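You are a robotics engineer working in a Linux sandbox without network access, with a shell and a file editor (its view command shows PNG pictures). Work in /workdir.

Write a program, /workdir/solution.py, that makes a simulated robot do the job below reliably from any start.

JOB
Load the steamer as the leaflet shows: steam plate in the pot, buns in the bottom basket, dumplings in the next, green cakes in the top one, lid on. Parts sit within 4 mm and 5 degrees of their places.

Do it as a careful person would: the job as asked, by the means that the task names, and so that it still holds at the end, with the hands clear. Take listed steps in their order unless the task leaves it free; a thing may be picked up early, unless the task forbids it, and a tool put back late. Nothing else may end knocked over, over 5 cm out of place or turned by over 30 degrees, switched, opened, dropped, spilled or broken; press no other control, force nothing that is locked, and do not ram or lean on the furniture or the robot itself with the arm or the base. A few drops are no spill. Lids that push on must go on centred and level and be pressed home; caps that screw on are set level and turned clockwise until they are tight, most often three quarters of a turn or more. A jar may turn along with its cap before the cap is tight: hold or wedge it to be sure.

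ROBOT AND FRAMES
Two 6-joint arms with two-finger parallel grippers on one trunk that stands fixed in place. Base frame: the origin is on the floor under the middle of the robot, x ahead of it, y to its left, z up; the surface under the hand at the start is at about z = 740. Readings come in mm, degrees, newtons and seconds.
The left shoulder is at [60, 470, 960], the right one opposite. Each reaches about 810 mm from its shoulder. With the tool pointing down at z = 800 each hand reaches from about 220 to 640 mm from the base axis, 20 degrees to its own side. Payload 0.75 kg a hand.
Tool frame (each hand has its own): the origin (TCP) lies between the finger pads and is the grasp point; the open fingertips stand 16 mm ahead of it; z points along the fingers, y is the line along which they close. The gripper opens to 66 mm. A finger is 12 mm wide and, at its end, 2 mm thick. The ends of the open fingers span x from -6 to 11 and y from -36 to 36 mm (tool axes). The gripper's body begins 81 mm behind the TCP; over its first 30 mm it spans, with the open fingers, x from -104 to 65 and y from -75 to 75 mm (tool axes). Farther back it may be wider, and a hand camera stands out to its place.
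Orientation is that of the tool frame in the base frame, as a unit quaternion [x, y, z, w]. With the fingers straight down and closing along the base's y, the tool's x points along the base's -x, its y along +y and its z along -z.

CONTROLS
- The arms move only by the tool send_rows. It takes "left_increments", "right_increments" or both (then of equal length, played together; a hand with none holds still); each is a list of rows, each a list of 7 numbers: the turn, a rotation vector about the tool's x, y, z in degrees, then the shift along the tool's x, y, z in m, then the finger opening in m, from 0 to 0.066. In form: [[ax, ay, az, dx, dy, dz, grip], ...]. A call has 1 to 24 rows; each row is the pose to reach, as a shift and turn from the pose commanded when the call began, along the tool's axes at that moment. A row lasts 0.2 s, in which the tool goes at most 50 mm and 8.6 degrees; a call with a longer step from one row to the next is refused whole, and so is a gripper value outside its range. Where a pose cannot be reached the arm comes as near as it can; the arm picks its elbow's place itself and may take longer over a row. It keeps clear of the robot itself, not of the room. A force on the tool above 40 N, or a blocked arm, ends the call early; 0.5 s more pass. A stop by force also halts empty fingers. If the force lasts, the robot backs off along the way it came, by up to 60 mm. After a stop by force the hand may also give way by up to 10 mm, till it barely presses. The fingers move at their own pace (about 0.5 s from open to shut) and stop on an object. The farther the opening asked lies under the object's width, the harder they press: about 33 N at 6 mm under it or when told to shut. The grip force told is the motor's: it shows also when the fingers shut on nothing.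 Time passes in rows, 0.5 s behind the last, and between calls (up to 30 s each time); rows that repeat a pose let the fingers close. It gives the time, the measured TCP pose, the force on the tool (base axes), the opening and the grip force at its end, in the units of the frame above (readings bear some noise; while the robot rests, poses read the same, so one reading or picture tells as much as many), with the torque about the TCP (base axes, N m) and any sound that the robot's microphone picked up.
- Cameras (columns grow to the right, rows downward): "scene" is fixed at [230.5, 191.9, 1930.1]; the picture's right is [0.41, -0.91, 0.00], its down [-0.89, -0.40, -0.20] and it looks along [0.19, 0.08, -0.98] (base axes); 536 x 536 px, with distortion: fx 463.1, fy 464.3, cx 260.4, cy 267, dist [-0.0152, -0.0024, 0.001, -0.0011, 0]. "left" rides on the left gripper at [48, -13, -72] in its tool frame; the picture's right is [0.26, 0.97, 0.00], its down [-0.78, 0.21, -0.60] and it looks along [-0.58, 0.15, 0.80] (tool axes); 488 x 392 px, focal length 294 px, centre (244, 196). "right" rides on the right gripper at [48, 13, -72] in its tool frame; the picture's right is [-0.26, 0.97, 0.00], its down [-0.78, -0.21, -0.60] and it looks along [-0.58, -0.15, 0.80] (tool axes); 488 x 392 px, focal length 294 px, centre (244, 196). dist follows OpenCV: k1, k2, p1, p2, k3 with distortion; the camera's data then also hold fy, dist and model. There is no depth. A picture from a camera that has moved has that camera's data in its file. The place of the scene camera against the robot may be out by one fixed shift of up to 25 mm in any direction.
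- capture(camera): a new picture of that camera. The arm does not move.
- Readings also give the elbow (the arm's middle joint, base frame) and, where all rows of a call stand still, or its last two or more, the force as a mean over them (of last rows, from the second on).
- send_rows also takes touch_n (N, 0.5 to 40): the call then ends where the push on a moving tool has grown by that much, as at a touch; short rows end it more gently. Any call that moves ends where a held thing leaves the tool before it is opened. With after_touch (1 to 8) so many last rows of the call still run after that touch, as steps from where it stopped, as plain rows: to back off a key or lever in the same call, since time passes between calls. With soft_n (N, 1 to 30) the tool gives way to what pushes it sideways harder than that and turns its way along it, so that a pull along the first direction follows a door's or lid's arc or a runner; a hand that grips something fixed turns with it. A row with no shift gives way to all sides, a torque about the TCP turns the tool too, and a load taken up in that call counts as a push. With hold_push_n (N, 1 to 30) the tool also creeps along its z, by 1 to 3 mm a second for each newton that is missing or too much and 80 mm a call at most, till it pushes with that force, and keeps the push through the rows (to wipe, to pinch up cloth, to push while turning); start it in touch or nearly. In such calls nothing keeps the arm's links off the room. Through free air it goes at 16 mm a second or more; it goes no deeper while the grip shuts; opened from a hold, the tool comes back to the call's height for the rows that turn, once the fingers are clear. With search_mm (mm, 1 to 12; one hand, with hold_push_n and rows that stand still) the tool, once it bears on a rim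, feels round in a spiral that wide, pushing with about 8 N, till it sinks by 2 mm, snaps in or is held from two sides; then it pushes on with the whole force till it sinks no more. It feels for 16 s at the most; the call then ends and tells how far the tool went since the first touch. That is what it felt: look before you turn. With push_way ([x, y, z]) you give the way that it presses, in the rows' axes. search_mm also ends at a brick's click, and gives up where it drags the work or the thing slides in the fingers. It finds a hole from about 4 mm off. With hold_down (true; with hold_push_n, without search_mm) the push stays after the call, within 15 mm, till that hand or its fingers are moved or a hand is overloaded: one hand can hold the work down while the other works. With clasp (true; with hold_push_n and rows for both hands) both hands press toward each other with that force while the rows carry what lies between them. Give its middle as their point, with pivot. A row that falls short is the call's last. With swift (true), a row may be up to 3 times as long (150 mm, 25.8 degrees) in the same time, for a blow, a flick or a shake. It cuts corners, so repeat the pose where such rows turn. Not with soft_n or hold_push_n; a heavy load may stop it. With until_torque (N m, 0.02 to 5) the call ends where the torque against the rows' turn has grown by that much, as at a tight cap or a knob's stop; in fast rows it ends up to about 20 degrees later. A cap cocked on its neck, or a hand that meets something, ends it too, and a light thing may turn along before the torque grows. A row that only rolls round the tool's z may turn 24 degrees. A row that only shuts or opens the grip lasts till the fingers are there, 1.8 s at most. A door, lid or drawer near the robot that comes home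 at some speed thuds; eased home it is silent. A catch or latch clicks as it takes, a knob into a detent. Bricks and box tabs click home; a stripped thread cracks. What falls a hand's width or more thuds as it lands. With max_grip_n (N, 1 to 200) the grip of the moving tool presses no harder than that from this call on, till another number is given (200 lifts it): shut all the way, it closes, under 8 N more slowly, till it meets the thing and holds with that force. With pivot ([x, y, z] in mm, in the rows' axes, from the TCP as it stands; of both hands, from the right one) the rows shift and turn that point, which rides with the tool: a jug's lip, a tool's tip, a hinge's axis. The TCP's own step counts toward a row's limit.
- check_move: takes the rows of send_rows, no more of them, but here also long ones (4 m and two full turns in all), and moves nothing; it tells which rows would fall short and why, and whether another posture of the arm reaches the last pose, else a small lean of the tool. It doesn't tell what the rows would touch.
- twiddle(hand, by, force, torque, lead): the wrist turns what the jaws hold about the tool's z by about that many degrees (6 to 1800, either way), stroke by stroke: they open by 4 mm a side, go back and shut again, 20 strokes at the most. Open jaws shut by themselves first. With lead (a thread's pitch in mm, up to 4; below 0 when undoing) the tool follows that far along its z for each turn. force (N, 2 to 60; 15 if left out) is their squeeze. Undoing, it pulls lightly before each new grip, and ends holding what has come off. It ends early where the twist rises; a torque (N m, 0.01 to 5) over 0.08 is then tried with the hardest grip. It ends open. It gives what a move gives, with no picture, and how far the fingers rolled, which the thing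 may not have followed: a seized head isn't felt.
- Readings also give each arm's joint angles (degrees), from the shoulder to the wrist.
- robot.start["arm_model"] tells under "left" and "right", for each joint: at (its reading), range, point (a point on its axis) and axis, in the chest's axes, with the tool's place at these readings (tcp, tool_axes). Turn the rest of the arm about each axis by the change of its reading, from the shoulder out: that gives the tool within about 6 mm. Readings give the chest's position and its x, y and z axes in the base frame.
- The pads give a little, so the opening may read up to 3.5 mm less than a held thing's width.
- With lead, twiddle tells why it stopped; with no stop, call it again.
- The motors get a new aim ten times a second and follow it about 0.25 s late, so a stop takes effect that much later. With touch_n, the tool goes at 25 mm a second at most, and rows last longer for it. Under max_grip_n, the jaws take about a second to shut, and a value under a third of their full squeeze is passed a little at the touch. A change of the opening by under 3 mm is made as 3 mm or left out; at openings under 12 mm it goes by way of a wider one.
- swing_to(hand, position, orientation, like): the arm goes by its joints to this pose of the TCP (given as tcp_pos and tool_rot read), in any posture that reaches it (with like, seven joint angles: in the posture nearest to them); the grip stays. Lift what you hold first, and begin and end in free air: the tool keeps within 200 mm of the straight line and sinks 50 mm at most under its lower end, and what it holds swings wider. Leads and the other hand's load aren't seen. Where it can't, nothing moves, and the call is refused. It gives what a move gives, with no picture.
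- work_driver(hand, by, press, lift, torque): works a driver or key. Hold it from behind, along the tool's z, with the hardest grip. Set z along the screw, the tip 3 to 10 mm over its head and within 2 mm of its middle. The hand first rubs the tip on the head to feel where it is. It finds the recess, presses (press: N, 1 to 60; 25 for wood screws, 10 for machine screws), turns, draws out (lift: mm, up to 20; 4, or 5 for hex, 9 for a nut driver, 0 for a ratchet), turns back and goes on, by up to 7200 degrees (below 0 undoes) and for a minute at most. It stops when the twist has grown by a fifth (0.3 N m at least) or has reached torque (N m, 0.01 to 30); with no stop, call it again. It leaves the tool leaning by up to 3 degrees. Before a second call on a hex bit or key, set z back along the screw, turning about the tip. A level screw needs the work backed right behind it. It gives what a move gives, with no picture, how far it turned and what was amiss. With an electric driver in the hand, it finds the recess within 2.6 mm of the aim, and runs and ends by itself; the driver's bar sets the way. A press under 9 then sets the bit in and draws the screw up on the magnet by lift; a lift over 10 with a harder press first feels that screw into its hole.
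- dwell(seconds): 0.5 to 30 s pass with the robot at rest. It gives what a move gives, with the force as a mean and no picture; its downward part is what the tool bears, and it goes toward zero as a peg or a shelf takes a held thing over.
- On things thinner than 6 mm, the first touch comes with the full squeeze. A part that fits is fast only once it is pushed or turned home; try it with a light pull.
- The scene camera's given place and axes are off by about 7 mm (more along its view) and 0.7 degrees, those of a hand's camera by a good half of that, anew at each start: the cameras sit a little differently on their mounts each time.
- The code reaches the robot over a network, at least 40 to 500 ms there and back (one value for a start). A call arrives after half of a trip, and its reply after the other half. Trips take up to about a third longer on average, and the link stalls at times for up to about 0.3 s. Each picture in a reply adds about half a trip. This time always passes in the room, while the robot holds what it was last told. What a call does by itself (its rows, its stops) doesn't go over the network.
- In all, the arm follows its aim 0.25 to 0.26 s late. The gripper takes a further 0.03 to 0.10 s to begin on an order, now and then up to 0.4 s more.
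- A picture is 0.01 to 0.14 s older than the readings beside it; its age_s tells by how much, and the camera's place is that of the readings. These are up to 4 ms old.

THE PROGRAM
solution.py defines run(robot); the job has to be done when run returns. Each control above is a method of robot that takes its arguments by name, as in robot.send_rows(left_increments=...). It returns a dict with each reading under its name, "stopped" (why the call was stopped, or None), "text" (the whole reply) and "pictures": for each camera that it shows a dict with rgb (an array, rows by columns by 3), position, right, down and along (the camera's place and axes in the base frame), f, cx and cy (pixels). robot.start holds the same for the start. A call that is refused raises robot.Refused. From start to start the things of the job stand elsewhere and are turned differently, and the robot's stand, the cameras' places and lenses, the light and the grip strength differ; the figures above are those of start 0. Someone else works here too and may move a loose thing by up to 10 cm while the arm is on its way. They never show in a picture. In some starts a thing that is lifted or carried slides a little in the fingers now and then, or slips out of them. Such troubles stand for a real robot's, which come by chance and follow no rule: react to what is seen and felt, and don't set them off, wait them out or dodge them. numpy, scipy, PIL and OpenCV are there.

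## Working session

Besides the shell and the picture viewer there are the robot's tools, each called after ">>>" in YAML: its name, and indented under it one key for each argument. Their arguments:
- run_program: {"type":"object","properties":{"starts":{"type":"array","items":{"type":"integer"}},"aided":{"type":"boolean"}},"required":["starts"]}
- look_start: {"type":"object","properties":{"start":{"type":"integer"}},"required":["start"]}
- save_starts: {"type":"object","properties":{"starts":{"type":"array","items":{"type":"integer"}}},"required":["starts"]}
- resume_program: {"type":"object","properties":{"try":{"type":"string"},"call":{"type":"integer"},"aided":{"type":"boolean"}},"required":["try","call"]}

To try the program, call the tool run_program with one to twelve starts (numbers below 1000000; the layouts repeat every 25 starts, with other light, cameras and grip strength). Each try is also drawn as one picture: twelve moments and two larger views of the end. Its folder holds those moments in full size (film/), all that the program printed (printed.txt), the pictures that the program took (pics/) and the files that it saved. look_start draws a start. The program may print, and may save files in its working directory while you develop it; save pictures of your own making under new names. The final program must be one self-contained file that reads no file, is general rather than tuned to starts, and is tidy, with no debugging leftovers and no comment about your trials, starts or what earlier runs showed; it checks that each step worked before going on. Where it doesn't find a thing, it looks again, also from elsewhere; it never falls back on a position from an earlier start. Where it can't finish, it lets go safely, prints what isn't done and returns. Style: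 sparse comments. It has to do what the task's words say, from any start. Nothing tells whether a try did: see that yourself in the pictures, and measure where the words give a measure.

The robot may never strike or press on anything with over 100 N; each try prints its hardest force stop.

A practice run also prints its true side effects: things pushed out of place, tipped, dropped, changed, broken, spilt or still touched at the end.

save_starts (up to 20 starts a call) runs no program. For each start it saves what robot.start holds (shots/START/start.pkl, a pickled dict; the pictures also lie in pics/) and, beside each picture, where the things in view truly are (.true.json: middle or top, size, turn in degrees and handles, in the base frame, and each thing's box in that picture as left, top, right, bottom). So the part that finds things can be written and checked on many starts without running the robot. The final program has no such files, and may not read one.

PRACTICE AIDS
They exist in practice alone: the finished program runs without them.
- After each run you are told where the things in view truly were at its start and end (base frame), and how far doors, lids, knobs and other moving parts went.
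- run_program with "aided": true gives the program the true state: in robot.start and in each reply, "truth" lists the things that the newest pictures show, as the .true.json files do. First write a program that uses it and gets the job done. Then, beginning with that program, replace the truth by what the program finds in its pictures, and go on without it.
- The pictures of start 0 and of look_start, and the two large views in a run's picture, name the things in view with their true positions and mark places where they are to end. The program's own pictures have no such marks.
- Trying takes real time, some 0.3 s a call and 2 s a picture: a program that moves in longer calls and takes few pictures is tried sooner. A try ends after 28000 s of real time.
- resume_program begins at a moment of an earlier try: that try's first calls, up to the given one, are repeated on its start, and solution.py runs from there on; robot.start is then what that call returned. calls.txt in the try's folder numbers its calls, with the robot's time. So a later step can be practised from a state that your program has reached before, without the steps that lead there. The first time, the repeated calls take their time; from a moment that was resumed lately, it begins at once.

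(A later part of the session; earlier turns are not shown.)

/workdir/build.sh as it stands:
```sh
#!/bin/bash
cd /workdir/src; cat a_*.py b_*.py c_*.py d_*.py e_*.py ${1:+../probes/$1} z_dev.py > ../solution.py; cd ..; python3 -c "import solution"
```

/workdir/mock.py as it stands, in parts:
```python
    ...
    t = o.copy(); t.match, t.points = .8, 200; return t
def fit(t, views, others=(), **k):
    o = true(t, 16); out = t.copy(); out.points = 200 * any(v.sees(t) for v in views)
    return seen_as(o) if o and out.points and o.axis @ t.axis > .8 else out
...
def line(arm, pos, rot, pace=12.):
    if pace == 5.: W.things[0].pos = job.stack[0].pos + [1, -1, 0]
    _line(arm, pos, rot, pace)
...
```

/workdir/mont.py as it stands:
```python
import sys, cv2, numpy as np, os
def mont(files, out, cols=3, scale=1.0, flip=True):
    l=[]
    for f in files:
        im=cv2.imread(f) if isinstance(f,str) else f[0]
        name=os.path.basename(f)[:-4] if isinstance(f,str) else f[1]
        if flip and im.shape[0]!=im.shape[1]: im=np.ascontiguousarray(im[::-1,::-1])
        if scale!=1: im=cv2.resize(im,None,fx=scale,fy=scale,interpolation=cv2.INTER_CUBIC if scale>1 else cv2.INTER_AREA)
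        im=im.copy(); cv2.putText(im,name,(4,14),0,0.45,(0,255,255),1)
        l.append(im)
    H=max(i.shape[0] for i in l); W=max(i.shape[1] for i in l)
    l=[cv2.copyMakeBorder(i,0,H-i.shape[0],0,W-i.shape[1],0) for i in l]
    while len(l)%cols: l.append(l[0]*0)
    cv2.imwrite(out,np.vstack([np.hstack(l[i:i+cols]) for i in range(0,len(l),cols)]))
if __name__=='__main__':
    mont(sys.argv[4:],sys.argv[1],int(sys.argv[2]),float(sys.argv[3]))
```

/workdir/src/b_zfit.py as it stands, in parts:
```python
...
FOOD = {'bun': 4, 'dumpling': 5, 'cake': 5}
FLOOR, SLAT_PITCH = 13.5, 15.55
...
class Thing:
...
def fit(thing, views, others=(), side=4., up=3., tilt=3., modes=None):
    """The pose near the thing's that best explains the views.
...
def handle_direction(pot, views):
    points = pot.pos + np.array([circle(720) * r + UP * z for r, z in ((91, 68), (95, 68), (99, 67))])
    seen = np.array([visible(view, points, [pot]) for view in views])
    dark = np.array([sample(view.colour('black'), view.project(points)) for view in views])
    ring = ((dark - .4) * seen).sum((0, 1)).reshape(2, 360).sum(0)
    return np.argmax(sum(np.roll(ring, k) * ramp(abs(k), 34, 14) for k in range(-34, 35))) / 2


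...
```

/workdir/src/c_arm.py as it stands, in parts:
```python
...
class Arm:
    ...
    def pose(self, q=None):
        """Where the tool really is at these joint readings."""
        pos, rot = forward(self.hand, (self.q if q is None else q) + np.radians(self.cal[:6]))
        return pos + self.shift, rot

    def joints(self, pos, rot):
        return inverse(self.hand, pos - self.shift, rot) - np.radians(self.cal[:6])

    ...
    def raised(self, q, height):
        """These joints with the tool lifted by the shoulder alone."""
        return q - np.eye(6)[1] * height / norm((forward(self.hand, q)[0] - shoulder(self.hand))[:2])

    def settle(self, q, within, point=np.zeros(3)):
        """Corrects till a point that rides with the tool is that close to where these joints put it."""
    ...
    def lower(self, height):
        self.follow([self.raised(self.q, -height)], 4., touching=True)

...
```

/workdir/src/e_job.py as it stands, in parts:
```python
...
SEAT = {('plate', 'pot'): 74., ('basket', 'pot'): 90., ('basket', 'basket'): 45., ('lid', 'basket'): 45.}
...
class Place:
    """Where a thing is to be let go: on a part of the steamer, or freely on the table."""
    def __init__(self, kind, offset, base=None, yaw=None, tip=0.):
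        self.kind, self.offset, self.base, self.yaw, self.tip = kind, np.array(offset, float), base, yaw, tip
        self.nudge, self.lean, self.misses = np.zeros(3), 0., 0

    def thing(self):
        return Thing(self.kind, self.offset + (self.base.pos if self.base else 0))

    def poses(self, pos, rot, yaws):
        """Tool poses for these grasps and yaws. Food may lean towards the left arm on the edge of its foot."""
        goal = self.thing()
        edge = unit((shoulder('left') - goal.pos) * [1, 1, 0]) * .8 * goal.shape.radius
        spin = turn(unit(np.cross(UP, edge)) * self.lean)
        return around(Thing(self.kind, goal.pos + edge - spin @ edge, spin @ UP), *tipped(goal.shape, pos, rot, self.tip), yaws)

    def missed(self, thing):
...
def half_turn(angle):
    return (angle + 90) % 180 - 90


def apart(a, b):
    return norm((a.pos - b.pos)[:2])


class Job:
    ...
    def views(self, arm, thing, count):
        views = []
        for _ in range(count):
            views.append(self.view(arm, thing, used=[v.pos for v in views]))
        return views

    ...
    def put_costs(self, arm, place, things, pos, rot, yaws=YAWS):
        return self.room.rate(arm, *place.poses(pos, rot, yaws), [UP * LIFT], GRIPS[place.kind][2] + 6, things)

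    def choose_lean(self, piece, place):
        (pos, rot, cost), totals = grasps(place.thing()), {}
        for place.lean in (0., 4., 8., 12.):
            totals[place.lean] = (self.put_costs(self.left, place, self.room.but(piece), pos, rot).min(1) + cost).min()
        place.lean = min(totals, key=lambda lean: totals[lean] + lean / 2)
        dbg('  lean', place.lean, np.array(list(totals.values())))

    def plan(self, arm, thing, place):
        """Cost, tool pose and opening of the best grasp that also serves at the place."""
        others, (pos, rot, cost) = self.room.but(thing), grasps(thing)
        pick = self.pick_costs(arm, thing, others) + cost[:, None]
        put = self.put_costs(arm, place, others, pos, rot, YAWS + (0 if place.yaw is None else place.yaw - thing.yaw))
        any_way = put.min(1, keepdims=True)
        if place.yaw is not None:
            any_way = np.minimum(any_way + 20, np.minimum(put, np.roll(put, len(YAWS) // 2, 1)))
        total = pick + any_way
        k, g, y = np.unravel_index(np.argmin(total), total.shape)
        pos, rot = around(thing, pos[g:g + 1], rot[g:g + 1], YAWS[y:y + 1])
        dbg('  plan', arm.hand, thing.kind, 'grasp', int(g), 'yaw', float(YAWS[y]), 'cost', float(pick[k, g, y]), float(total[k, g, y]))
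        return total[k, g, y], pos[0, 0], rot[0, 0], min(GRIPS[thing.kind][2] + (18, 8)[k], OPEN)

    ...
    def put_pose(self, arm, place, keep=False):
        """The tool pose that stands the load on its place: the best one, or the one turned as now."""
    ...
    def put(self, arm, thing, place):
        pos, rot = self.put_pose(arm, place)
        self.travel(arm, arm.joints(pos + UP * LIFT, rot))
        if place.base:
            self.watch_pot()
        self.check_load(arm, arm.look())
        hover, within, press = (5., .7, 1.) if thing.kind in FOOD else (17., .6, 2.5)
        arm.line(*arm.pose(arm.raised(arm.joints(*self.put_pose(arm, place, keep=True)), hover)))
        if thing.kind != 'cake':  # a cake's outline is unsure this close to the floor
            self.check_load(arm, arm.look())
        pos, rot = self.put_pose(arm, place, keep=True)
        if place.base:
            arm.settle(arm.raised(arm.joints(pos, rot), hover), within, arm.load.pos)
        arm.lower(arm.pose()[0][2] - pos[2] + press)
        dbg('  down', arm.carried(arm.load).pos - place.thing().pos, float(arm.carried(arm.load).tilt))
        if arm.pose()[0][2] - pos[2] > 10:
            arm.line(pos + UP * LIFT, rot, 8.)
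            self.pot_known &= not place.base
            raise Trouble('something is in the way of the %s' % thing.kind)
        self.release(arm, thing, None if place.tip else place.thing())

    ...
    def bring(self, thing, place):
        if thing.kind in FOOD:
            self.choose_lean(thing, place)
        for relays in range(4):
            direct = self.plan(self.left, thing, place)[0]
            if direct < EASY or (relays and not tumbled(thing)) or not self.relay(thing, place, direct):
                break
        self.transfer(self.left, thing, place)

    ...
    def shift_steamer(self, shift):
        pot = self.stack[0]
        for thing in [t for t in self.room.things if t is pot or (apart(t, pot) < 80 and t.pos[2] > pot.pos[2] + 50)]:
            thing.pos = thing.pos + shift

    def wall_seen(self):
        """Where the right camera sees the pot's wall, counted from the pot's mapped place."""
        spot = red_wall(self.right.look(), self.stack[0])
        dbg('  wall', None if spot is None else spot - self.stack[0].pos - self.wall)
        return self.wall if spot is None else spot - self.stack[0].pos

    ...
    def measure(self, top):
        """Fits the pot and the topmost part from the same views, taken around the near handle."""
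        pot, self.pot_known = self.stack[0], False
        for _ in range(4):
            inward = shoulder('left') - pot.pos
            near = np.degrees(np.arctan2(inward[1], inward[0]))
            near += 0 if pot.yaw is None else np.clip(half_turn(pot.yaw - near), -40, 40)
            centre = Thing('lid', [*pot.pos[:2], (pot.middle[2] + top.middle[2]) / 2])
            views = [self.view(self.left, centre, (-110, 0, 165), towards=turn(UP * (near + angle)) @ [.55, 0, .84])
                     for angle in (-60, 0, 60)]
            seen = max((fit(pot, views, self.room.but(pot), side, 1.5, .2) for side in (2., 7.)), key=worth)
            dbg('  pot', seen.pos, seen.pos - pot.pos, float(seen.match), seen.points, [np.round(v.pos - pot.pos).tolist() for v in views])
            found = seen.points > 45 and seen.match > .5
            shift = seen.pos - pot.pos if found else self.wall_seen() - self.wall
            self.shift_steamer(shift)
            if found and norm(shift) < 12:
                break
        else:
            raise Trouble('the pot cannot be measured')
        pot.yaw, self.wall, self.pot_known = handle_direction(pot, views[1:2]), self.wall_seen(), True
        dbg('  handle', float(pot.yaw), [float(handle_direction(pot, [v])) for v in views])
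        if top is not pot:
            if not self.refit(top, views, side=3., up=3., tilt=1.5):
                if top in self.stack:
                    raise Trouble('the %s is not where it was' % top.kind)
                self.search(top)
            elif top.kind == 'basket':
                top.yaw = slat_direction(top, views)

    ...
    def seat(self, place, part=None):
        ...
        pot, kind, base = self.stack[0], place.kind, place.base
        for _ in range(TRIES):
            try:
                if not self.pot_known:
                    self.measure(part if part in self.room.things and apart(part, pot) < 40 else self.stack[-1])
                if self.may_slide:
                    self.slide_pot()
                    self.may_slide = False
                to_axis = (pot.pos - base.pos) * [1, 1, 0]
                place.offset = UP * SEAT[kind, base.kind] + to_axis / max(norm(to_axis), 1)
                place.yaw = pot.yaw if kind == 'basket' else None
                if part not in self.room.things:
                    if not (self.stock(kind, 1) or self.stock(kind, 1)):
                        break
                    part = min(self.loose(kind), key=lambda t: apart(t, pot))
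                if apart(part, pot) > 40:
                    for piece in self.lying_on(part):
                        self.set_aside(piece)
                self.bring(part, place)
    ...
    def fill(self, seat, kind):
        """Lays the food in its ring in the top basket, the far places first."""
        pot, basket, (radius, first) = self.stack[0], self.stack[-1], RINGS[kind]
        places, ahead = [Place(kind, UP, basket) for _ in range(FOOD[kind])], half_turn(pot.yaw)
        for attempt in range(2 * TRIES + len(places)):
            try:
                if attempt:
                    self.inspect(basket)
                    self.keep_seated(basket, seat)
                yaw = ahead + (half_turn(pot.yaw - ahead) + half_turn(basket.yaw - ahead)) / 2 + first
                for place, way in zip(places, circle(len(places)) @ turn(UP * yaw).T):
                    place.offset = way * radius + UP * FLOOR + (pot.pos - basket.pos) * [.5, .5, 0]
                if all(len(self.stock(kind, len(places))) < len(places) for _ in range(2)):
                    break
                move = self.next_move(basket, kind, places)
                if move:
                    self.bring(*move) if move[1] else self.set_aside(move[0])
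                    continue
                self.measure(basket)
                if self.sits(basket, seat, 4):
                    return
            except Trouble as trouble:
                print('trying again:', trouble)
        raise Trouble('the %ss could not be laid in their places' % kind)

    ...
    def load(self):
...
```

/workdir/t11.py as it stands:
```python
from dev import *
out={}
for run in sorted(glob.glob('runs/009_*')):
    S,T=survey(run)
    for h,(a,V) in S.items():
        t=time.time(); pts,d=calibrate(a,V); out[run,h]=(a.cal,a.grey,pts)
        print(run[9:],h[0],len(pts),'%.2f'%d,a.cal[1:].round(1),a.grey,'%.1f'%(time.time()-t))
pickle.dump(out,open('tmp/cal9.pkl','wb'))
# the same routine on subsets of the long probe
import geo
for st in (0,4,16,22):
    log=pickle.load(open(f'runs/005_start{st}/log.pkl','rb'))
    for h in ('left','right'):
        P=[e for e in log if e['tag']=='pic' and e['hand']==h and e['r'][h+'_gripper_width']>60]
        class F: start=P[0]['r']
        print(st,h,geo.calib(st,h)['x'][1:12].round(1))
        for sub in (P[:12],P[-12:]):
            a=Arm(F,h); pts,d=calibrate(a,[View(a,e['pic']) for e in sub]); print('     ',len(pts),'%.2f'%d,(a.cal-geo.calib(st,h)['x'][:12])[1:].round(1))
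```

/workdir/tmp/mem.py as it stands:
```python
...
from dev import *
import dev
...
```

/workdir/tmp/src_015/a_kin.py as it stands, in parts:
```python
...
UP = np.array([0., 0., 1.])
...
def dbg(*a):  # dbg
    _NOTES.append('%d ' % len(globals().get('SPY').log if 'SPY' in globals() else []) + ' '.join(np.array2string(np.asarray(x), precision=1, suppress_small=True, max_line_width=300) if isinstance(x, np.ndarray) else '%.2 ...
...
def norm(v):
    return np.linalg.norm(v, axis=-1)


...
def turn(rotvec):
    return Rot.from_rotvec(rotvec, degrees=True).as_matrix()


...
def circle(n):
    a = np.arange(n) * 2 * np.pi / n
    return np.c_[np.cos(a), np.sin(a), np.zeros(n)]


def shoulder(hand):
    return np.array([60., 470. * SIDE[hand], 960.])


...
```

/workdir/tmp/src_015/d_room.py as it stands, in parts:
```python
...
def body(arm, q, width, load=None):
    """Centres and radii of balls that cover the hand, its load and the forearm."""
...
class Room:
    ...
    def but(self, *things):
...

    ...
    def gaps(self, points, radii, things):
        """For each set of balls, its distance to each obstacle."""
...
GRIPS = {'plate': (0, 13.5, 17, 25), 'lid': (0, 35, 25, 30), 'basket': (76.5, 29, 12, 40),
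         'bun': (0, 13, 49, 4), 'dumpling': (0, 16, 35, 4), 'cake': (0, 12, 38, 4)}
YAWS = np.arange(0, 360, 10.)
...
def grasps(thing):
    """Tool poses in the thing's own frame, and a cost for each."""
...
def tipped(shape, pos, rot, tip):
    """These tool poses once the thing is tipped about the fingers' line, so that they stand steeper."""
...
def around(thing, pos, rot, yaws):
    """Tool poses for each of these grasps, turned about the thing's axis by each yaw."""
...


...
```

```bash
cd /workdir; python3 - <<'E'
def sub(path, old, new):
    s = open(path).read()
    assert s.count(old) == 1, (path, old, s.count(old))
    open(path, 'w').write(s.replace(old, new))
V, Z, A, D, J = ['src/%s.py' % n for n in ('b_vis', 'b_zfit', 'c_arm', 'd_room', 'e_job')]
sub(J, "        return Thing(self.kind, self.offset + (self.base.pos if self.base else 0))", "        return Thing(self.kind, self.base.put(self.offset) if self.base else self.offset)")
sub(J, """            seen = max((fit(pot, views, self.room.but(pot), side, 1.5, .2) for side in (2., 7.)), key=worth)
""", """            up, tilt = (1.5, 1.) if top.kind in ('pot', 'plate') else (.3, .02)
            seen = max((fit(pot, views, self.room.but(pot), side, up, tilt) for side in (2., 7.)), key=worth)
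""")
sub(J, """        pot.yaw, self.wall, self.pot_known = handle_direction(pot, views[1:2]), self.wall_seen(), True
        dbg('  handle', float(pot.yaw), [float(handle_direction(pot, [v])) for v in views])
""", """        pot.axis = seen.axis
        pot.yaw, self.wall, self.pot_known = handle_direction(pot, views[1:2]), self.wall_seen(), True
        dbg('  handle', float(pot.yaw), 57.3 * pot.axis[:2])
""")
sub(Z, "    points = pot.pos + np.array([circle(720) * r + UP * z for r, z in ((91, 68), (95, 68), (99, 67))])",
       "    points = pot.put(np.array([circle(720) * r + UP * z for r, z in ((91, 68), (95, 68), (99, 67))]))")
sub(J, """    def wall_seen(self):""", """    def to_axis(self, point):
        pot = self.stack[0]
        return (pot.put(UP * (point - pot.pos)[2]) - point) * [1, 1, 0]

    def wall_seen(self):""")
sub(J, """        pot = self.stack[0]
        off = max(apart(part, place.base), apart(part, pot) - max(apart(place.base, pot) - 2, 0))
        twist = 0 if place.yaw is None else abs(half_turn(part.yaw - pot.yaw))
        dbg('SEATED', part.kind, part.pos - place.thing().pos, 'pot', (part.pos - pot.pos)[:2], float(part.tilt), float(twist))
        return (off < 2.4 + .4 * slack and twist < 2.8 + .5 * slack
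                and abs(part.pos[2] - place.thing().pos[2]) < 3 + .3 * slack and part.tilt < 1.5 + .3 * slack)
""", """        pot, goal = self.stack[0], place.thing()
        off = max(apart(part, goal), norm(self.to_axis(part.pos)) - max(norm(self.to_axis(place.base.pos)) - 2, 0))
        twist = 0 if place.yaw is None else abs(half_turn(part.yaw - pot.yaw))
        tilt = np.degrees(norm(part.axis - pot.axis))
        dbg('SEATED', part.kind, part.pos - goal.pos, 'pot', -self.to_axis(part.pos)[:2], float(tilt), float(twist), slack)
        return (off < 2.4 + .35 * slack and twist < 2.8 + .45 * slack
                and abs(part.pos[2] - goal.pos[2]) < 3 + .3 * slack and tilt < 1.5 + .3 * slack)
""")
sub(J, """                to_axis = (pot.pos - base.pos) * [1, 1, 0]
                place.offset = UP * SEAT[kind, base.kind] + to_axis / max(norm(to_axis), 1)
""", """                way = self.to_axis(base.put(UP * SEAT[kind, base.kind]))
                place.offset = UP * SEAT[kind, base.kind] + way / max(norm(way), 1)
""")
sub(J, "(pot.pos - basket.pos) * [.5, .5, 0]", "self.to_axis(basket.pos) / 2")
E
./build.sh && (python3 tmp/t11.py runs/015_start{10,5,16,3,2} > tmp/o1.txt 2>&1 & python3 tmp/t11.py runs/015_start{17,8,13,23,14} > tmp/o2.txt 2>&1; wait; cat tmp/o1.txt tmp/o2.txt)
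```

```text
runs/015_start10 20 59s ['lid d999 m0.76 t1/None', 'cake d62 m0.88 t1/0', 'cake d74 m0.88 t1/0']
runs/015_start5 20 47s ['lid d999 m0.84 t0/None', 'cake d84 m0.92 t0/0', 'cake d123 m0.82 t25/0', 'cake d120 m0.90 t1/0']
runs/015_start16 20 60s ['lid d999 m0.76 t0/None', 'cake d164 m0.80 t2/0', 'cake d91 m0.84 t3/0', 'cake d162 m0.84 t6/0']
runs/015_start3 20 67s ['lid d999 m0.69 t0/None', 'dumpling d8 m0.65 t1/0', 'cake d84 m0.72 t0/0', 'cake d101 m0.72 t1/0']
runs/015_start2 20 42s ['lid d999 m0.80 t1/None', 'cake d195 m0.88 t2/0', 'cake d105 m0.84 t2/0']
runs/015_start17 20 94s ['lid d999 m0.67 t0/None', 'plate d3 m0.63 t0/0', 'cake d84 m0.72 t1/0', 'cake d317 m0.86 t4/0']
runs/015_start8 20 47s ['lid d999 m0.85 t0/None', 'cake d78 m0.89 t3/0', 'cake d181 m0.87 t3/23']
runs/015_start13 20 66s ['lid d999 m0.77 t0/None', 'dumpling d3 m0.58 t23/22', 'cake d114 m0.83 t2/0', 'cake d163 m0.86 t20/0']
runs/015_start23 20 45s ['lid d999 m0.81 t0/None', 'cake d186 m0.87 t5/0', 'cake d104 m0.88 t6/0', 'cake d107 m0.88 t14/0']
runs/015_start14 20 43s ['lid d999 m0.78 t0/None', 'cake d97 m0.83 t1/0', 'cake d70 m0.92 t1/0']
```

```bash
cd /workdir; (for s in 10 5 2; do python3 mock.py $s; done > tmp/o1.txt 2>&1 & for s in 16 3 17; do python3 mock.py $s; done > tmp/o2.txt 2>&1; wait; cat tmp/o1.txt tmp/o2.txt); for s in 10 3 2; do grep ' lean \| put \|SLIDE' tmp/mock_$s.txt | cut -d' ' -f2- | tr -s ' ' | tr '\n' ';'; echo; echo; done
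```

```text
Traceback (most recent call last):
  File "/workdir/mock.py", line 89, in <module>
    try: job.load(); job.park()
         ~~~~~~~~^^
  File "/workdir/src/e_job.py", line 732, in load
    self.seat(Place('plate', UP, base))
    ~~~~~~~~~^^^^^^^^^^^^^^^^^^^^^^^^^^
  File "/workdir/src/e_job.py", line 630, in seat
    self.measure(part if part in self.room.things and apart(part, pot) < 40 else self.stack[-1])
    ~~~~~~~~~~~~^^^^^^^^^^^^^^^^^^^^^^^^^^^^^^^^^^^^^^^^^^^^^^^^^^^^^^^^^^^^^^^^^^^^^^^^^^^^^^^^
  File "/workdir/src/e_job.py", line 555, in measure
    seen = max((fit(pot, views, self.room.but(pot), side, up, tilt) for side in (2., 7.)), key=worth)
  File "/workdir/src/e_job.py", line 555, in <genexpr>
    seen = max((fit(pot, views, self.room.but(pot), side, up, tilt) for side in (2., 7.)), key=worth)
                ~~~^^^^^^^^^^^^^^^^^^^^^^^^^^^^^^^^^^^^^^^^^^^^^^^^
TypeError: fit() takes from 2 to 3 positional arguments but 6 were given
Traceback (most recent call last):
  File "/workdir/mock.py", line 89, in <module>
    try: job.load(); job.park()
         ~~~~~~~~^^
  File "/workdir/src/e_job.py", line 732, in load
    self.seat(Place('plate', UP, base))
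    ~~~~~~~~~^^^^^^^^^^^^^^^^^^^^^^^^^^
  File "/workdir/src/e_job.py", line 630, in seat
    self.measure(part if part in self.room.things and apart(part, pot) < 40 else self.stack[-1])
    ~~~~~~~~~~~~^^^^^^^^^^^^^^^^^^^^^^^^^^^^^^^^^^^^^^^^^^^^^^^^^^^^^^^^^^^^^^^^^^^^^^^^^^^^^^^^
  File "/workdir/src/e_job.py", line 555, in measure
    seen = max((fit(pot, views, self.room.but(pot), side, up, tilt) for side in (2., 7.)), key=worth)
  File "/workdir/src/e_job.py", line 555, in <genexpr>
    seen = max((fit(pot, views, self.room.but(pot), side, up, tilt) for side in (2., 7.)), key=worth)
                ~~~^^^^^^^^^^^^^^^^^^^^^^^^^^^^^^^^^^^^^^^^^^^^^^^^
TypeError: fit() takes from 2 to 3 positional arguments but 6 were given
Traceback (most recent call last):
  File "/workdir/mock.py", line 89, in <module>
    try: job.load(); job.park()
         ~~~~~~~~^^
  File "/workdir/src/e_job.py", line 732, in load
    self.seat(Place('plate', UP, base))
    ~~~~~~~~~^^^^^^^^^^^^^^^^^^^^^^^^^^
  File "/workdir/src/e_job.py", line 630, in seat
    self.measure(part if part in self.room.things and apart(part, pot) < 40 else self.stack[-1])
    ~~~~~~~~~~~~^^^^^^^^^^^^^^^^^^^^^^^^^^^^^^^^^^^^^^^^^^^^^^^^^^^^^^^^^^^^^^^^^^^^^^^^^^^^^^^^
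  File "/workdir/src/e_job.py", line 555, in measure
    seen = max((fit(pot, views, self.room.but(pot), side, up, tilt) for side in (2., 7.)), key=worth)
  File "/workdir/src/e_job.py", line 555, in <genexpr>
    seen = max((fit(pot, views, self.room.but(pot), side, up, tilt) for side in (2., 7.)), key=worth)
                ~~~^^^^^^^^^^^^^^^^^^^^^^^^^^^^^^^^^^^^^^^^^^^^^^^^
TypeError: fit() takes from 2 to 3 positional arguments but 6 were given
Traceback (most recent call last):
  File "/workdir/mock.py", line 89, in <module>
    try: job.load(); job.park()
         ~~~~~~~~^^
  File "/workdir/src/e_job.py", line 732, in load
    self.seat(Place('plate', UP, base))
    ~~~~~~~~~^^^^^^^^^^^^^^^^^^^^^^^^^^
  File "/workdir/src/e_job.py", line 630, in seat
    self.measure(part if part in self.room.things and apart(part, pot) < 40 else self.stack[-1])
    ~~~~~~~~~~~~^^^^^^^^^^^^^^^^^^^^^^^^^^^^^^^^^^^^^^^^^^^^^^^^^^^^^^^^^^^^^^^^^^^^^^^^^^^^^^^^
  File "/workdir/src/e_job.py", line 555, in measure
    seen = max((fit(pot, views, self.room.but(pot), side, up, tilt) for side in (2., 7.)), key=worth)
  File "/workdir/src/e_job.py", line 555, in <genexpr>
    seen = max((fit(pot, views, self.room.but(pot), side, up, tilt) for side in (2., 7.)), key=worth)
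                ~~~^^^^^^^^^^^^^^^^^^^^^^^^^^^^^^^^^^^^^^^^^^^^^^^^
TypeError: fit() takes from 2 to 3 positional arguments but 6 were given
Traceback (most recent call last):
  File "/workdir/mock.py", line 89, in <module>
    try: job.load(); job.park()
         ~~~~~~~~^^
  File "/workdir/src/e_job.py", line 732, in load
    self.seat(Place('plate', UP, base))
    ~~~~~~~~~^^^^^^^^^^^^^^^^^^^^^^^^^^
  File "/workdir/src/e_job.py", line 630, in seat
    self.measure(part if part in self.room.things and apart(part, pot) < 40 else self.stack[-1])
    ~~~~~~~~~~~~^^^^^^^^^^^^^^^^^^^^^^^^^^^^^^^^^^^^^^^^^^^^^^^^^^^^^^^^^^^^^^^^^^^^^^^^^^^^^^^^
  File "/workdir/src/e_job.py", line 555, in measure
    seen = max((fit(pot, views, self.room.but(pot), side, up, tilt) for side in (2., 7.)), key=worth)
  File "/workdir/src/e_job.py", line 555, in <genexpr>
    seen = max((fit(pot, views, self.room.but(pot), side, up, tilt) for side in (2., 7.)), key=worth)
                ~~~^^^^^^^^^^^^^^^^^^^^^^^^^^^^^^^^^^^^^^^^^^^^^^^^
TypeError: fit() takes from 2 to 3 positional arguments but 6 were given
Traceback (most recent call last):
  File "/workdir/mock.py", line 89, in <module>
    try: job.load(); job.park()
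         ~~~~~~~~^^
  File "/workdir/src/e_job.py", line 732, in load
    self.seat(Place('plate', UP, base))
    ~~~~~~~~~^^^^^^^^^^^^^^^^^^^^^^^^^^
  File "/workdir/src/e_job.py", line 630, in seat
    self.measure(part if part in self.room.things and apart(part, pot) < 40 else self.stack[-1])
    ~~~~~~~~~~~~^^^^^^^^^^^^^^^^^^^^^^^^^^^^^^^^^^^^^^^^^^^^^^^^^^^^^^^^^^^^^^^^^^^^^^^^^^^^^^^^
  File "/workdir/src/e_job.py", line 555, in measure
    seen = max((fit(pot, views, self.room.but(pot), side, up, tilt) for side in (2., 7.)), key=worth)
  File "/workdir/src/e_job.py", line 555, in <genexpr>
    seen = max((fit(pot, views, self.room.but(pot), side, up, tilt) for side in (2., 7.)), key=worth)
                ~~~^^^^^^^^^^^^^^^^^^^^^^^^^^^^^^^^^^^^^^^^^^^^^^^^
TypeError: fit() takes from 2 to 3 positional arguments but 6 were given
```

```bash
cd /workdir; sed -i 's/^def fit(t, views, others=(), \*\*k):/def fit(t, views, others=(), *a, **k):/' mock.py; (for s in 10 5 2; do python3 mock.py $s; done > tmp/o1.txt 2>&1 & for s in 16 3 17; do python3 mock.py $s; done > tmp/o2.txt 2>&1; wait; tail -n 12 tmp/o1.txt tmp/o2.txt | cut -c1-200); for s in 10 3 2; do grep ' lean \| put \|SLIDE' tmp/mock_$s.txt | cut -d' ' -f2- | tr -s ' ' | tr '\n' ';'; echo; echo; done
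```

```text
==> tmp/o1.txt <==
10 left [] calls 779 transfers 34 worst puts [24.48, 24.48, 25.87] 96s
5 left [] calls 789 transfers 34 worst puts [18.45, 19.82, 21.12] 92s
2 left [] calls 590 transfers 25 worst puts [13.1, 13.62, 13.63] 75s

==> tmp/o2.txt <==
16 left [] calls 827 transfers 36 worst puts [18.15, 18.39, 26.62] 109s
3 left [] calls 737 transfers 32 worst puts [16.76, 19.35, 19.37] 100s
17 left [] calls 780 transfers 34 worst puts [21.43, 22.75, 24.0] 99s
SLIDE [-25.2 36. 0. ] 641.65 601.81; put 0.43; put 0.44; put 0.43; put 3.86; put 3.25; lean 0.00 [5.6 4.7 4.7 5.1]; put 3.67; lean 4.00 [11.1 7.6 6.5 5.4]; put 7.23; lean 4.00 [22.7 12.4 14.4 15.3]; put 12.32; lean 4.00 [29.6 21. 23.4 25.6]; put 20.97; put 1.33; lean 0.00 [3.1 2.7 2.2 1.9]; put 1.59; lean 8.00 [12.9 11.6 6.4 4.6]; put 5.85; lean 12.00 [14.2 16.5 11.2 5.9]; put 11.11; lean 12.00 [14.2 16.5 11.2 5.9]; put 1.45; put 5.71; lean 12.00 [14. 16.5 11.9 6. ]; put 10.87; lean 12.00 [14. 16.5 11.9 6. ]; put 1.32; put 5.86; lean 4.00 [20.2 15.3 14.1 14.8]; put 0.19; put 15.26; put 1.38; lean 0.00 [6.5 5.6 5.1 4.8]; put 5.30; lean 4.00 [15.7 11.1 9.4 7.5]; put 0.59; put 9.94; lean 0.00 [24.3 28.4 29.6 23.6]; put 0.59; put 22.03; lean 12.00 [31.4 30.1 29.7 24.5]; put 0.59; put 24.48; lean 12.00 [31.4 30.1 29.7 24.5]; put 2.21; put 24.48; lean 0.00 [26.1 24.8 24.1 23.1]; put 0.59; put 25.87; put 1.00; put 0.49;

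SLIDE [-38.1 22. 0. ] 634.02 590.02; put 0.17; put 0.49; put 0.36; put 3.00; put 0.95; lean 0.00 [5.8 5. 4.8 5.3]; put 3.80; lean 4.00 [10.9 7.3 6.3 5.5]; put 6.84; lean 4.00 [16.1 9.2 11.2 15.6]; put 9.01; lean 4.00 [25.1 19.4 21.4 26.5]; put 19.35; lean 4.00 [25.1 19.4 21.4 26.5]; put 19.37; put 0.48; lean 0.00 [3.1 2.4 2. 2. ]; put 1.67; lean 8.00 [11.5 8.6 5.4 3.6]; put 5.19; lean 12.00 [13. 14.2 7.3 5. ]; put 7.88; lean 12.00 [14.5 14.1 6.9 4.8]; put 8.53; lean 12.00 [14.5 14.1 6.9 4.8]; put 1.32; put 4.66; lean 4.00 [19.6 15.2 13.4 13.5]; put 0.16; put 15.19; put 1.34; lean 0.00 [6.4 5.8 5.1 5.1]; put 0.59; put 4.62; lean 8.00 [17.2 10.9 8.3 7. ]; put 0.59; put 7.92; lean 12.00 [22.2 29.2 21. 15.2]; put 0.59; put 15.03; lean 12.00 [22.3 29.3 18.2 14.8]; put 0.59; put 14.58; lean 12.00 [23. 26.5 22.6 16.9]; put 0.59; put 16.76; put 0.46; put 0.00;

SLIDE [-28.3 33.7 0. ] 536.08 499.44; put 0.69; put 0.80; put 2.36; put 2.02; lean 0.00 [5.7 4.7 3.9 3.9]; put 3.74; lean 4.00 [10.6 7.3 6.7 6.1]; put 7.09; lean 4.00 [10.6 7.3 6.7 6.1]; put 6.95; lean 4.00 [10.6 7.3 8.3 9.2]; put 7.12; lean 4.00 [17.1 13.2 14.3 15.6]; put 13.10; put 0.34; lean 0.00 [2.8 2.1 1.6 1.4]; put 1.88; lean 8.00 [9.1 6.8 4.1 3.2]; put 4.23; lean 0.00 [7.7 6.6 4. 4.6]; put 7.63; lean 4.00 [10.8 7.3 5.5 5.7]; put 8.24; lean 4.00 [16.6 13.7 12.9 15.9]; put 0.16; put 13.63; put 0.22; lean 0.00 [6. 5. 4.1 3.8]; put 4.92; lean 4.00 [12.7 8. 7.5 6.7]; put 7.81; lean 4.00 [13.1 9.5 9.1 9.6]; put 10.93; lean 0.00 [11.8 10.2 10. 8.9]; put 0.59; put 11.59; lean 0.00 [13.7 12. 16.1 21.2]; put 0.59; put 13.62; put 0.00;
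```

```bash
cd /workdir; cat > tmp/lean.py <<'E'
import sys; sys.path.insert(0,'/workdir')
import dev
from dev import *
things, board, leaflet, extent, first = pickle.load(open('tmp/map_10.pkl', 'rb'))
class F: start = first
job = Job(F); job.room.board, job.room.leaflet = board, leaflet
for potxy, yaw0 in (((586, 178), -30), ((586, 178), -10), ((586,178), 10), ((598, 220), -20), ((570, 200), -30)):
  pot = Thing('pot', [*potxy, 740]); baskets = [Thing('basket', pot.pos + UP * z) for z in (90, 135, 180)]; job.stack = [pot] + baskets
  print('pot', potxy, 'far %.0f' % norm((pot.pos - shoulder('left'))[:2]), yaw0)
  places = [Place('cake', w * 44 + UP * FLOOR, baskets[-1]) for w in circle(5) @ turn(UP * (yaw0 + 36)).T]
  job.room.things = list(job.stack)
  for place in sorted(places, key=lambda p: -norm(p.thing().pos - shoulder('left'))):
    pos, rot, cost = grasps(place.thing()); s = '  %.0f' % norm((place.thing().pos - shoulder('left'))[:2])
    for place.lean in (0, 4, 8, 12, 16, 20, 24):
        c = job.put_costs(job.left, place, job.room.things, pos, rot) + cost[:, None]; g, y = np.unravel_index(np.argmin(c), c.shape)
        P, R = place.poses(pos, rot, YAWS); q = job.left.joints(P[g, y], R[g, y])[None]
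        b = body(job.left, q, 44); rim = job.room.gaps(*b, [baskets[-1]])[3:, 0]; nb = job.room.gaps(*b, job.room.things[4:])[3:, 0]
        s += ' | %d: c%.0f g%d rim%.0f fl%.0f nb%.0f' % (place.lean, c[g, y], g * 6 - 12, rim[:2].min(), rim[2], nb.min() if len(nb) else 99)
    print(s); job.room.things.append(place.thing())
E
python3 tmp/lean.py
```

```text
pot (586, 178) far 602 -30
  638 | 0: c6 g36 rim10 fl3 nb99 | 4: c6 g30 rim9 fl3 nb99 | 8: c5 g24 rim8 fl3 nb99 | 12: c5 g24 rim9 fl4 nb99 | 16: c5 g24 rim9 fl4 nb99 | 20: c5 g18 rim8 fl4 nb99 | 24: c5 g12 rim6 fl4 nb99
  637 | 0: c21 g36 rim2 fl3 nb1 | 4: c16 g36 rim9 fl3 nb1 | 8: c11 g30 rim10 fl2 nb3 | 12: c8 g18 rim9 fl3 nb4 | 16: c7 g18 rim12 fl2 nb8 | 20: c7 g12 rim9 fl2 nb8 | 24: c8 g12 rim7 fl2 nb5
  590 | 0: c33 g42 rim-0 fl3 nb3 | 4: c30 g36 rim-1 fl2 nb3 | 8: c37 g30 rim-1 fl2 nb5 | 12: c24 g0 rim0 fl3 nb14 | 16: c17 g-6 rim1 fl3 nb19 | 20: c14 g-12 rim1 fl3 nb20 | 24: c23 g12 rim0 fl2 nb23
  589 | 0: c33 g42 rim-0 fl3 nb3 | 4: c30 g36 rim-1 fl2 nb3 | 8: c30 g-6 rim-1 fl3 nb14 | 12: c25 g0 rim-1 fl3 nb11 | 16: c18 g-6 rim1 fl3 nb19 | 20: c14 g-12 rim1 fl3 nb20 | 24: c25 g-12 rim-1 fl2 nb22
  558 | 0: c25 g12 rim0 fl4 nb5 | 4: c24 g6 rim0 fl5 nb6 | 8: c24 g0 rim-0 fl6 nb6 | 12: c25 g-6 rim-1 fl7 nb7 | 16: c24 g-12 rim-1 fl8 nb8 | 20: c22 g-12 rim-1 fl9 nb10 | 24: c28 g-6 rim-2 fl8 nb13
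pot (586, 178) far 602 -10
  644 | 0: c6 g36 rim11 fl3 nb99 | 4: c5 g30 rim10 fl4 nb99 | 8: c4 g24 rim9 fl4 nb99 | 12: c3 g24 rim11 fl5 nb99 | 16: c2 g18 rim11 fl6 nb99 | 20: c2 g18 rim10 fl7 nb99 | 24: c1 g12 rim10 fl8 nb99
  628 | 0: c21 g36 rim2 fl3 nb1 | 4: c20 g36 rim12 fl3 nb-1 | 8: c14 g36 rim9 fl2 nb3 | 12: c10 g24 rim9 fl2 nb5 | 16: c10 g18 rim8 fl1 nb10 | 20: c11 g-12 rim9 fl1 nb15 | 24: c11 g-6 rim6 fl1 nb24
  604 | 0: c22 g36 rim2 fl3 nb2 | 4: c26 g36 rim4 fl2 nb-1 | 8: c24 g30 rim1 fl2 nb2 | 12: c17 g36 rim4 fl1 nb3 | 16: c16 g36 rim5 fl0 nb7 | 20: c14 g18 rim3 fl1 nb19 | 24: c12 g-12 rim3 fl2 nb24
  576 | 0: c33 g18 rim-2 fl4 nb7 | 4: c29 g12 rim-1 fl3 nb8 | 8: c26 g6 rim-1 fl4 nb13 | 12: c24 g-6 rim-0 fl4 nb10 | 16: c24 g-6 rim-0 fl4 nb16 | 20: c24 g-6 rim-1 fl4 nb22 | 24: c25 g-12 rim-1 fl4 nb23
  560 | 0: c25 g12 rim0 fl4 nb5 | 4: c27 g6 rim-0 fl5 nb5 | 8: c27 g0 rim-1 fl5 nb6 | 12: c27 g-6 rim-0 fl6 nb3 | 16: c29 g-12 rim-1 fl6 nb6 | 20: c32 g18 rim-1 fl7 nb7 | 24: c36 g18 rim-2 fl6 nb8
pot (586, 178) far 602 10
  646 | 0: c6 g30 rim9 fl3 nb99 | 4: c4 g30 rim11 fl4 nb99 | 8: c3 g24 rim11 fl5 nb99 | 12: c3 g24 rim13 fl6 nb99 | 16: c2 g18 rim14 fl7 nb99 | 20: c1 g12 rim14 fl7 nb99 | 24: c1 g12 rim16 fl8 nb99
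  619 | 0: c21 g36 rim2 fl3 nb2 | 4: c24 g30 rim7 fl3 nb-1 | 8: c16 g24 rim3 fl2 nb3 | 12: c12 g24 rim6 fl2 nb5 | 16: c12 g24 rim7 fl1 nb10 | 20: c11 g-6 rim5 fl1 nb21 | 24: c12 g-12 rim5 fl1 nb25
  614 | 0: c21 g36 rim2 fl3 nb1 | 4: c25 g30 rim0 fl3 nb2 | 8: c16 g30 rim5 fl2 nb2 | 12: c13 g30 rim8 fl1 nb5 | 16: c13 g30 rim6 fl1 nb7 | 20: c12 g-12 rim4 fl1 nb18 | 24: c12 g-12 rim4 fl1 nb23
  568 | 0: c24 g12 rim0 fl4 nb5 | 4: c28 g6 rim-1 fl4 nb10 | 8: c24 g0 rim-1 fl4 nb8 | 12: c25 g-6 rim-1 fl4 nb9 | 16: c23 g12 rim-0 fl5 nb15 | 20: c22 g-12 rim-0 fl5 nb17 | 24: c28 g-6 rim-1 fl5 nb22
  565 | 0: c30 g12 rim-1 fl4 nb5 | 4: c26 g6 rim-0 fl4 nb4 | 8: c25 g0 rim0 fl5 nb4 | 12: c26 g-6 rim-0 fl5 nb4 | 16: c28 g-12 rim-1 fl5 nb3 | 20: c32 g-12 rim-1 fl6 nb2 | 24: c31 g-12 rim-1 fl5 nb3
pot (598, 220) far 593 -20
  631 | 0: c6 g30 rim8 fl3 nb99 | 4: c5 g30 rim9 fl3 nb99 | 8: c5 g24 rim12 fl3 nb99 | 12: c4 g24 rim9 fl4 nb99 | 16: c4 g18 rim8 fl4 nb99 | 20: c4 g18 rim9 fl4 nb99 | 24: c4 g12 rim8 fl4 nb99
  627 | 0: c18 g30 rim9 fl3 nb-0 | 4: c12 g30 rim8 fl3 nb3 | 8: c10 g24 rim9 fl2 nb4 | 12: c8 g18 rim10 fl2 nb7 | 16: c7 g18 rim12 fl2 nb8 | 20: c8 g12 rim8 fl2 nb9 | 24: c9 g18 rim8 fl2 nb5
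  585 | 0: c22 g36 rim2 fl3 nb2 | 4: c30 g36 rim-1 fl2 nb3 | 8: c27 g30 rim0 fl2 nb3 | 12: c21 g36 rim2 fl1 nb4 | 16: c14 g-6 rim1 fl3 nb19 | 20: c13 g-12 rim2 fl3 nb20 | 24: c17 g24 rim2 fl1 nb22
  578 | 0: c33 g42 rim-0 fl3 nb3 | 4: c30 g36 rim-0 fl2 nb3 | 8: c25 g6 rim-0 fl3 nb9 | 12: c19 g-6 rim0 fl4 nb13 | 16: c19 g-6 rim-0 fl3 nb19 | 20: c15 g-12 rim1 fl3 nb21 | 24: c19 g24 rim0 fl2 nb22
  549 | 0: c25 g12 rim0 fl4 nb5 | 4: c24 g6 rim-0 fl5 nb6 | 8: c24 g-6 rim-1 fl6 nb6 | 12: c25 g-6 rim-0 fl7 nb7 | 16: c24 g-12 rim-1 fl8 nb8 | 20: c24 g-12 rim-1 fl8 nb9 | 24: c29 g-12 rim-1 fl8 nb11
pot (570, 200) far 577 -30
  614 | 0: c6 g30 rim9 fl3 nb99 | 4: c5 g24 rim10 fl3 nb99 | 8: c5 g18 rim9 fl3 nb99 | 12: c5 g24 rim9 fl4 nb99 | 16: c4 g24 rim9 fl4 nb99 | 20: c4 g18 rim8 fl4 nb99 | 24: c5 g12 rim7 fl4 nb99
  612 | 0: c16 g24 rim7 fl3 nb0 | 4: c11 g24 rim6 fl3 nb4 | 8: c9 g18 rim7 fl3 nb6 | 12: c7 g12 rim9 fl3 nb8 | 16: c7 g12 rim10 fl2 nb8 | 20: c7 g12 rim9 fl2 nb9 | 24: c8 g12 rim7 fl2 nb6
  567 | 0: c22 g36 rim2 fl3 nb2 | 4: c25 g6 rim-0 fl4 nb11 | 8: c13 g-6 rim2 fl4 nb10 | 12: c13 g-12 rim2 fl3 nb12 | 16: c12 g-12 rim2 fl3 nb18 | 20: c12 g-12 rim2 fl3 nb20 | 24: c14 g30 rim4 fl1 nb21
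  563 | 0: c22 g36 rim2 fl3 nb2 | 4: c24 g6 rim-0 fl4 nb11 | 8: c14 g-6 rim1 fl4 nb11 | 12: c13 g-12 rim2 fl3 nb12 | 16: c13 g-12 rim2 fl3 nb18 | 20: c14 g-12 rim1 fl3 nb21 | 24: c14 g30 rim4 fl2 nb21
  533 | 0: c20 g0 rim0 fl5 nb4 | 4: c19 g-6 rim0 fl6 nb4 | 8: c22 g-6 rim-0 fl7 nb6 | 12: c17 g-12 rim1 fl8 nb6 | 16: c23 g-12 rim-1 fl8 nb8 | 20: c22 g-12 rim-1 fl8 nb9 | 24: c29 g-6 rim-2 fl8 nb12
```

```bash
cd /workdir; python3 - <<'E'
def sub(path, old, new):
    s = open(path).read()
    assert s.count(old) == 1, (path, old, s.count(old))
    open(path, 'w').write(s.replace(old, new))
V, Z, A, D, J = ['src/%s.py' % n for n in ('b_vis', 'b_zfit', 'c_arm', 'd_room', 'e_job')]
s = open(J).read()
a, b = s.index("    def choose_lean("), s.index("    def plan(self")
open(J, 'w').write(s[:a] + '''    def choose_release(self, piece, place):
        """Sets how far the food leans and hovers as it is let go, so that the fingers clear the basket's rim."""
        (pos, rot, cost), totals = grasps(place.thing()), {}
        for place.lean, place.hover in itertools.product((0., 4., 8., 12., 16.), (0., 4.)):
            best = (self.put_costs(self.left, place, self.room.but(piece), pos, rot).min(1) + cost).min()
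            totals[place.lean, place.hover] = best + place.lean / 2 + 1.3 * place.hover
        place.lean, place.hover = min(totals, key=totals.get)
        dbg('  lean', place.lean, place.hover, np.array(list(totals.values())))

''' + s[b:])
sub(J, "self.choose_lean(", "self.choose_release(")
sub(J, "        self.nudge, self.lean, self.misses = np.zeros(3), 0., 0\n", "        self.nudge, self.lean, self.hover, self.misses = np.zeros(3), 0., 0., 0\n")
sub(J, """        return around(Thing(self.kind, goal.pos + edge - spin @ edge, spin @ UP), *tipped(goal.shape, pos, rot, self.tip), yaws)
""", """        goal = Thing(self.kind, goal.pos + edge - spin @ edge + UP * self.hover, spin @ UP)
        return around(goal, *tipped(goal.shape, pos, rot, self.tip), yaws)
""")
sub(J, """        hover, within, press = (5., .7, 1.) if thing.kind in FOOD else (17., .6, 2.5)
        arm.line(*arm.pose(arm.raised(arm.joints(*self.put_pose(arm, place, keep=True)), hover)))
""", """        above, press = (5. - place.hover, .5) if thing.kind in FOOD else (17., 2.5)
        arm.line(*arm.pose(arm.raised(arm.joints(*self.put_pose(arm, place, keep=True)), above)))
""")
sub(J, "arm.settle(arm.raised(arm.joints(pos, rot), hover), within, arm.load.pos)", "arm.settle(arm.raised(arm.joints(pos, rot), above), .65, arm.load.pos)")
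sub(J, "        arm.lower(arm.pose()[0][2] - pos[2] + press)\n", "        if not place.hover:\n            arm.lower(arm.pose()[0][2] - pos[2] + press)\n")
sub(D, "'cake': (0, 12, 38, 4)", "'cake': (0, 13, 38, 4)")
E
sed -i 's/above, press = (5. - place.hover, .5) if/above, press = (0. if place.hover else 5., .5) if/' src/e_job.py
sed -n '/    def put(self/,/def back_off/p' src/e_job.py; ./build.sh; (python3 mock.py 10 > tmp/o1.txt 2>&1 & python3 mock.py 2 > tmp/o2.txt 2>&1; wait; tail -n 12 tmp/o1.txt tmp/o2.txt | cut -c1-200); for s in 10 2; do grep ' lean \| put \|SLIDE' tmp/mock_$s.txt | cut -d' ' -f2- | cut -d[ -f1 | tr -s ' ' | tr '\n' ';'; echo; echo; done
```

```text
    def put(self, arm, thing, place):
        pos, rot = self.put_pose(arm, place)
        self.travel(arm, arm.joints(pos + UP * LIFT, rot))
        if place.base:
            self.watch_pot()
        self.check_load(arm, arm.look())
        above, press = (0. if place.hover else 5., .5) if thing.kind in FOOD else (17., 2.5)
        arm.line(*arm.pose(arm.raised(arm.joints(*self.put_pose(arm, place, keep=True)), above)))
        if thing.kind != 'cake':  # a cake's outline is unsure this close to the floor
            self.check_load(arm, arm.look())
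        pos, rot = self.put_pose(arm, place, keep=True)
        if place.base:
            arm.settle(arm.raised(arm.joints(pos, rot), above), .65, arm.load.pos)
        if not place.hover:
            arm.lower(arm.pose()[0][2] - pos[2] + press)
        dbg('  down', arm.carried(arm.load).pos - place.thing().pos, float(arm.carried(arm.load).tilt))
        if arm.pose()[0][2] - pos[2] > 10:
            arm.line(pos + UP * LIFT, rot, 8.)
            self.pot_known &= not place.base
            raise Trouble('something is in the way of the %s' % thing.kind)
        self.release(arm, thing, None if place.tip else place.thing())

    def release(self, arm, thing, there=None):
        thing.become(there or arm.carried(arm.load))
        thing.yaw = None if arm.load.yaw is None else arm.load.yaw + heading(arm.pose()[1])
        self.room.things.append(thing)
        arm.load = None
        self.back_off(arm, thing)

    def back_off(self, arm, thing):
==> tmp/o1.txt <==
10 left [] calls 839 transfers 37 worst puts [15.78, 16.21, 16.21] 108s

==> tmp/o2.txt <==
2 left [] calls 616 transfers 26 worst puts [9.99, 12.94, 12.95] 80s
SLIDE ; put 0.43; put 0.44; put 0.43; put 3.86; put 3.25; lean 0.00 0.00 ; put 3.67; lean 4.00 0.00 ; put 7.25; lean 4.00 0.00 ; put 12.31; lean 4.00 4.00 ; put 11.82; put 1.33; lean 0.00 0.00 ; put 1.57; lean 12.00 0.00 ; put 3.73; lean 12.00 0.00 ; put 4.81; lean 12.00 0.00 ; put 11.00; lean 12.00 0.00 ; put 1.49; put 5.98; lean 12.00 0.00 ; put 14.08; lean 12.00 0.00 ; put 1.32; put 6.25; lean 12.00 0.00 ; put 1.32; put 6.25; lean 0.00 4.00 ; put 0.19; put 9.91; put 1.38; lean 0.00 0.00 ; put 4.02; lean 8.00 0.00 ; put 0.42; put 6.65; lean 16.00 0.00 ; put 0.42; put 16.21; lean 16.00 0.00 ; put 1.93; put 16.21; lean 16.00 0.00 ; put 0.42; put 15.78;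 lean 0.00 4.00 ; put 0.42; put 15.04; put 1.00; put 0.55;

SLIDE ; put 0.51; put 0.80; put 2.36; put 2.02; lean 0.00 0.00 ; put 3.74; lean 4.00 0.00 ; put 7.12; lean 4.00 0.00 ; put 6.97; lean 4.00 0.00 ; put 7.11; lean 4.00 0.00 ; put 12.95; put 0.34; lean 0.00 0.00 ; put 1.88; lean 8.00 0.00 ; put 4.23; lean 0.00 0.00 ; put 7.60; lean 4.00 0.00 ; put 8.24; lean 0.00 4.00 ; put 0.16; put 9.99; put 0.22; lean 0.00 0.00 ; put 3.96; lean 4.00 0.00 ; put 6.72; lean 4.00 0.00 ; put 9.00; lean 0.00 0.00 ; put 0.42; put 8.83; lean 0.00 0.00 ; put 0.42; put 12.94; put 0.00; put 0.00;
```

```bash
cd /workdir; cat tmp/mem.py; /usr/bin/time -v python3 tmp/t11.py runs/015_start2 2>&1 | grep -i 'maximum res\|runs'
```

```text
import sys, resource; sys.path.insert(0,'/workdir')
from dev import *
import dev
_c = dev.calibrate
def cal(a, v):
    print('before cal', rss()); r = _c(a, v); print('after cal', rss()); return r
dev.calibrate = cal
print(rss())
job = replay('runs/015_start2', 100); print(rss())
```

```bash
cd /workdir; python3 tmp/mem.py
```

```text
(121, 121)
before cal (191, 191)
after cal (246, 210)
before cal (280, 279)
after cal (320, 281)
end 86 send_rows
(332, 293)
```

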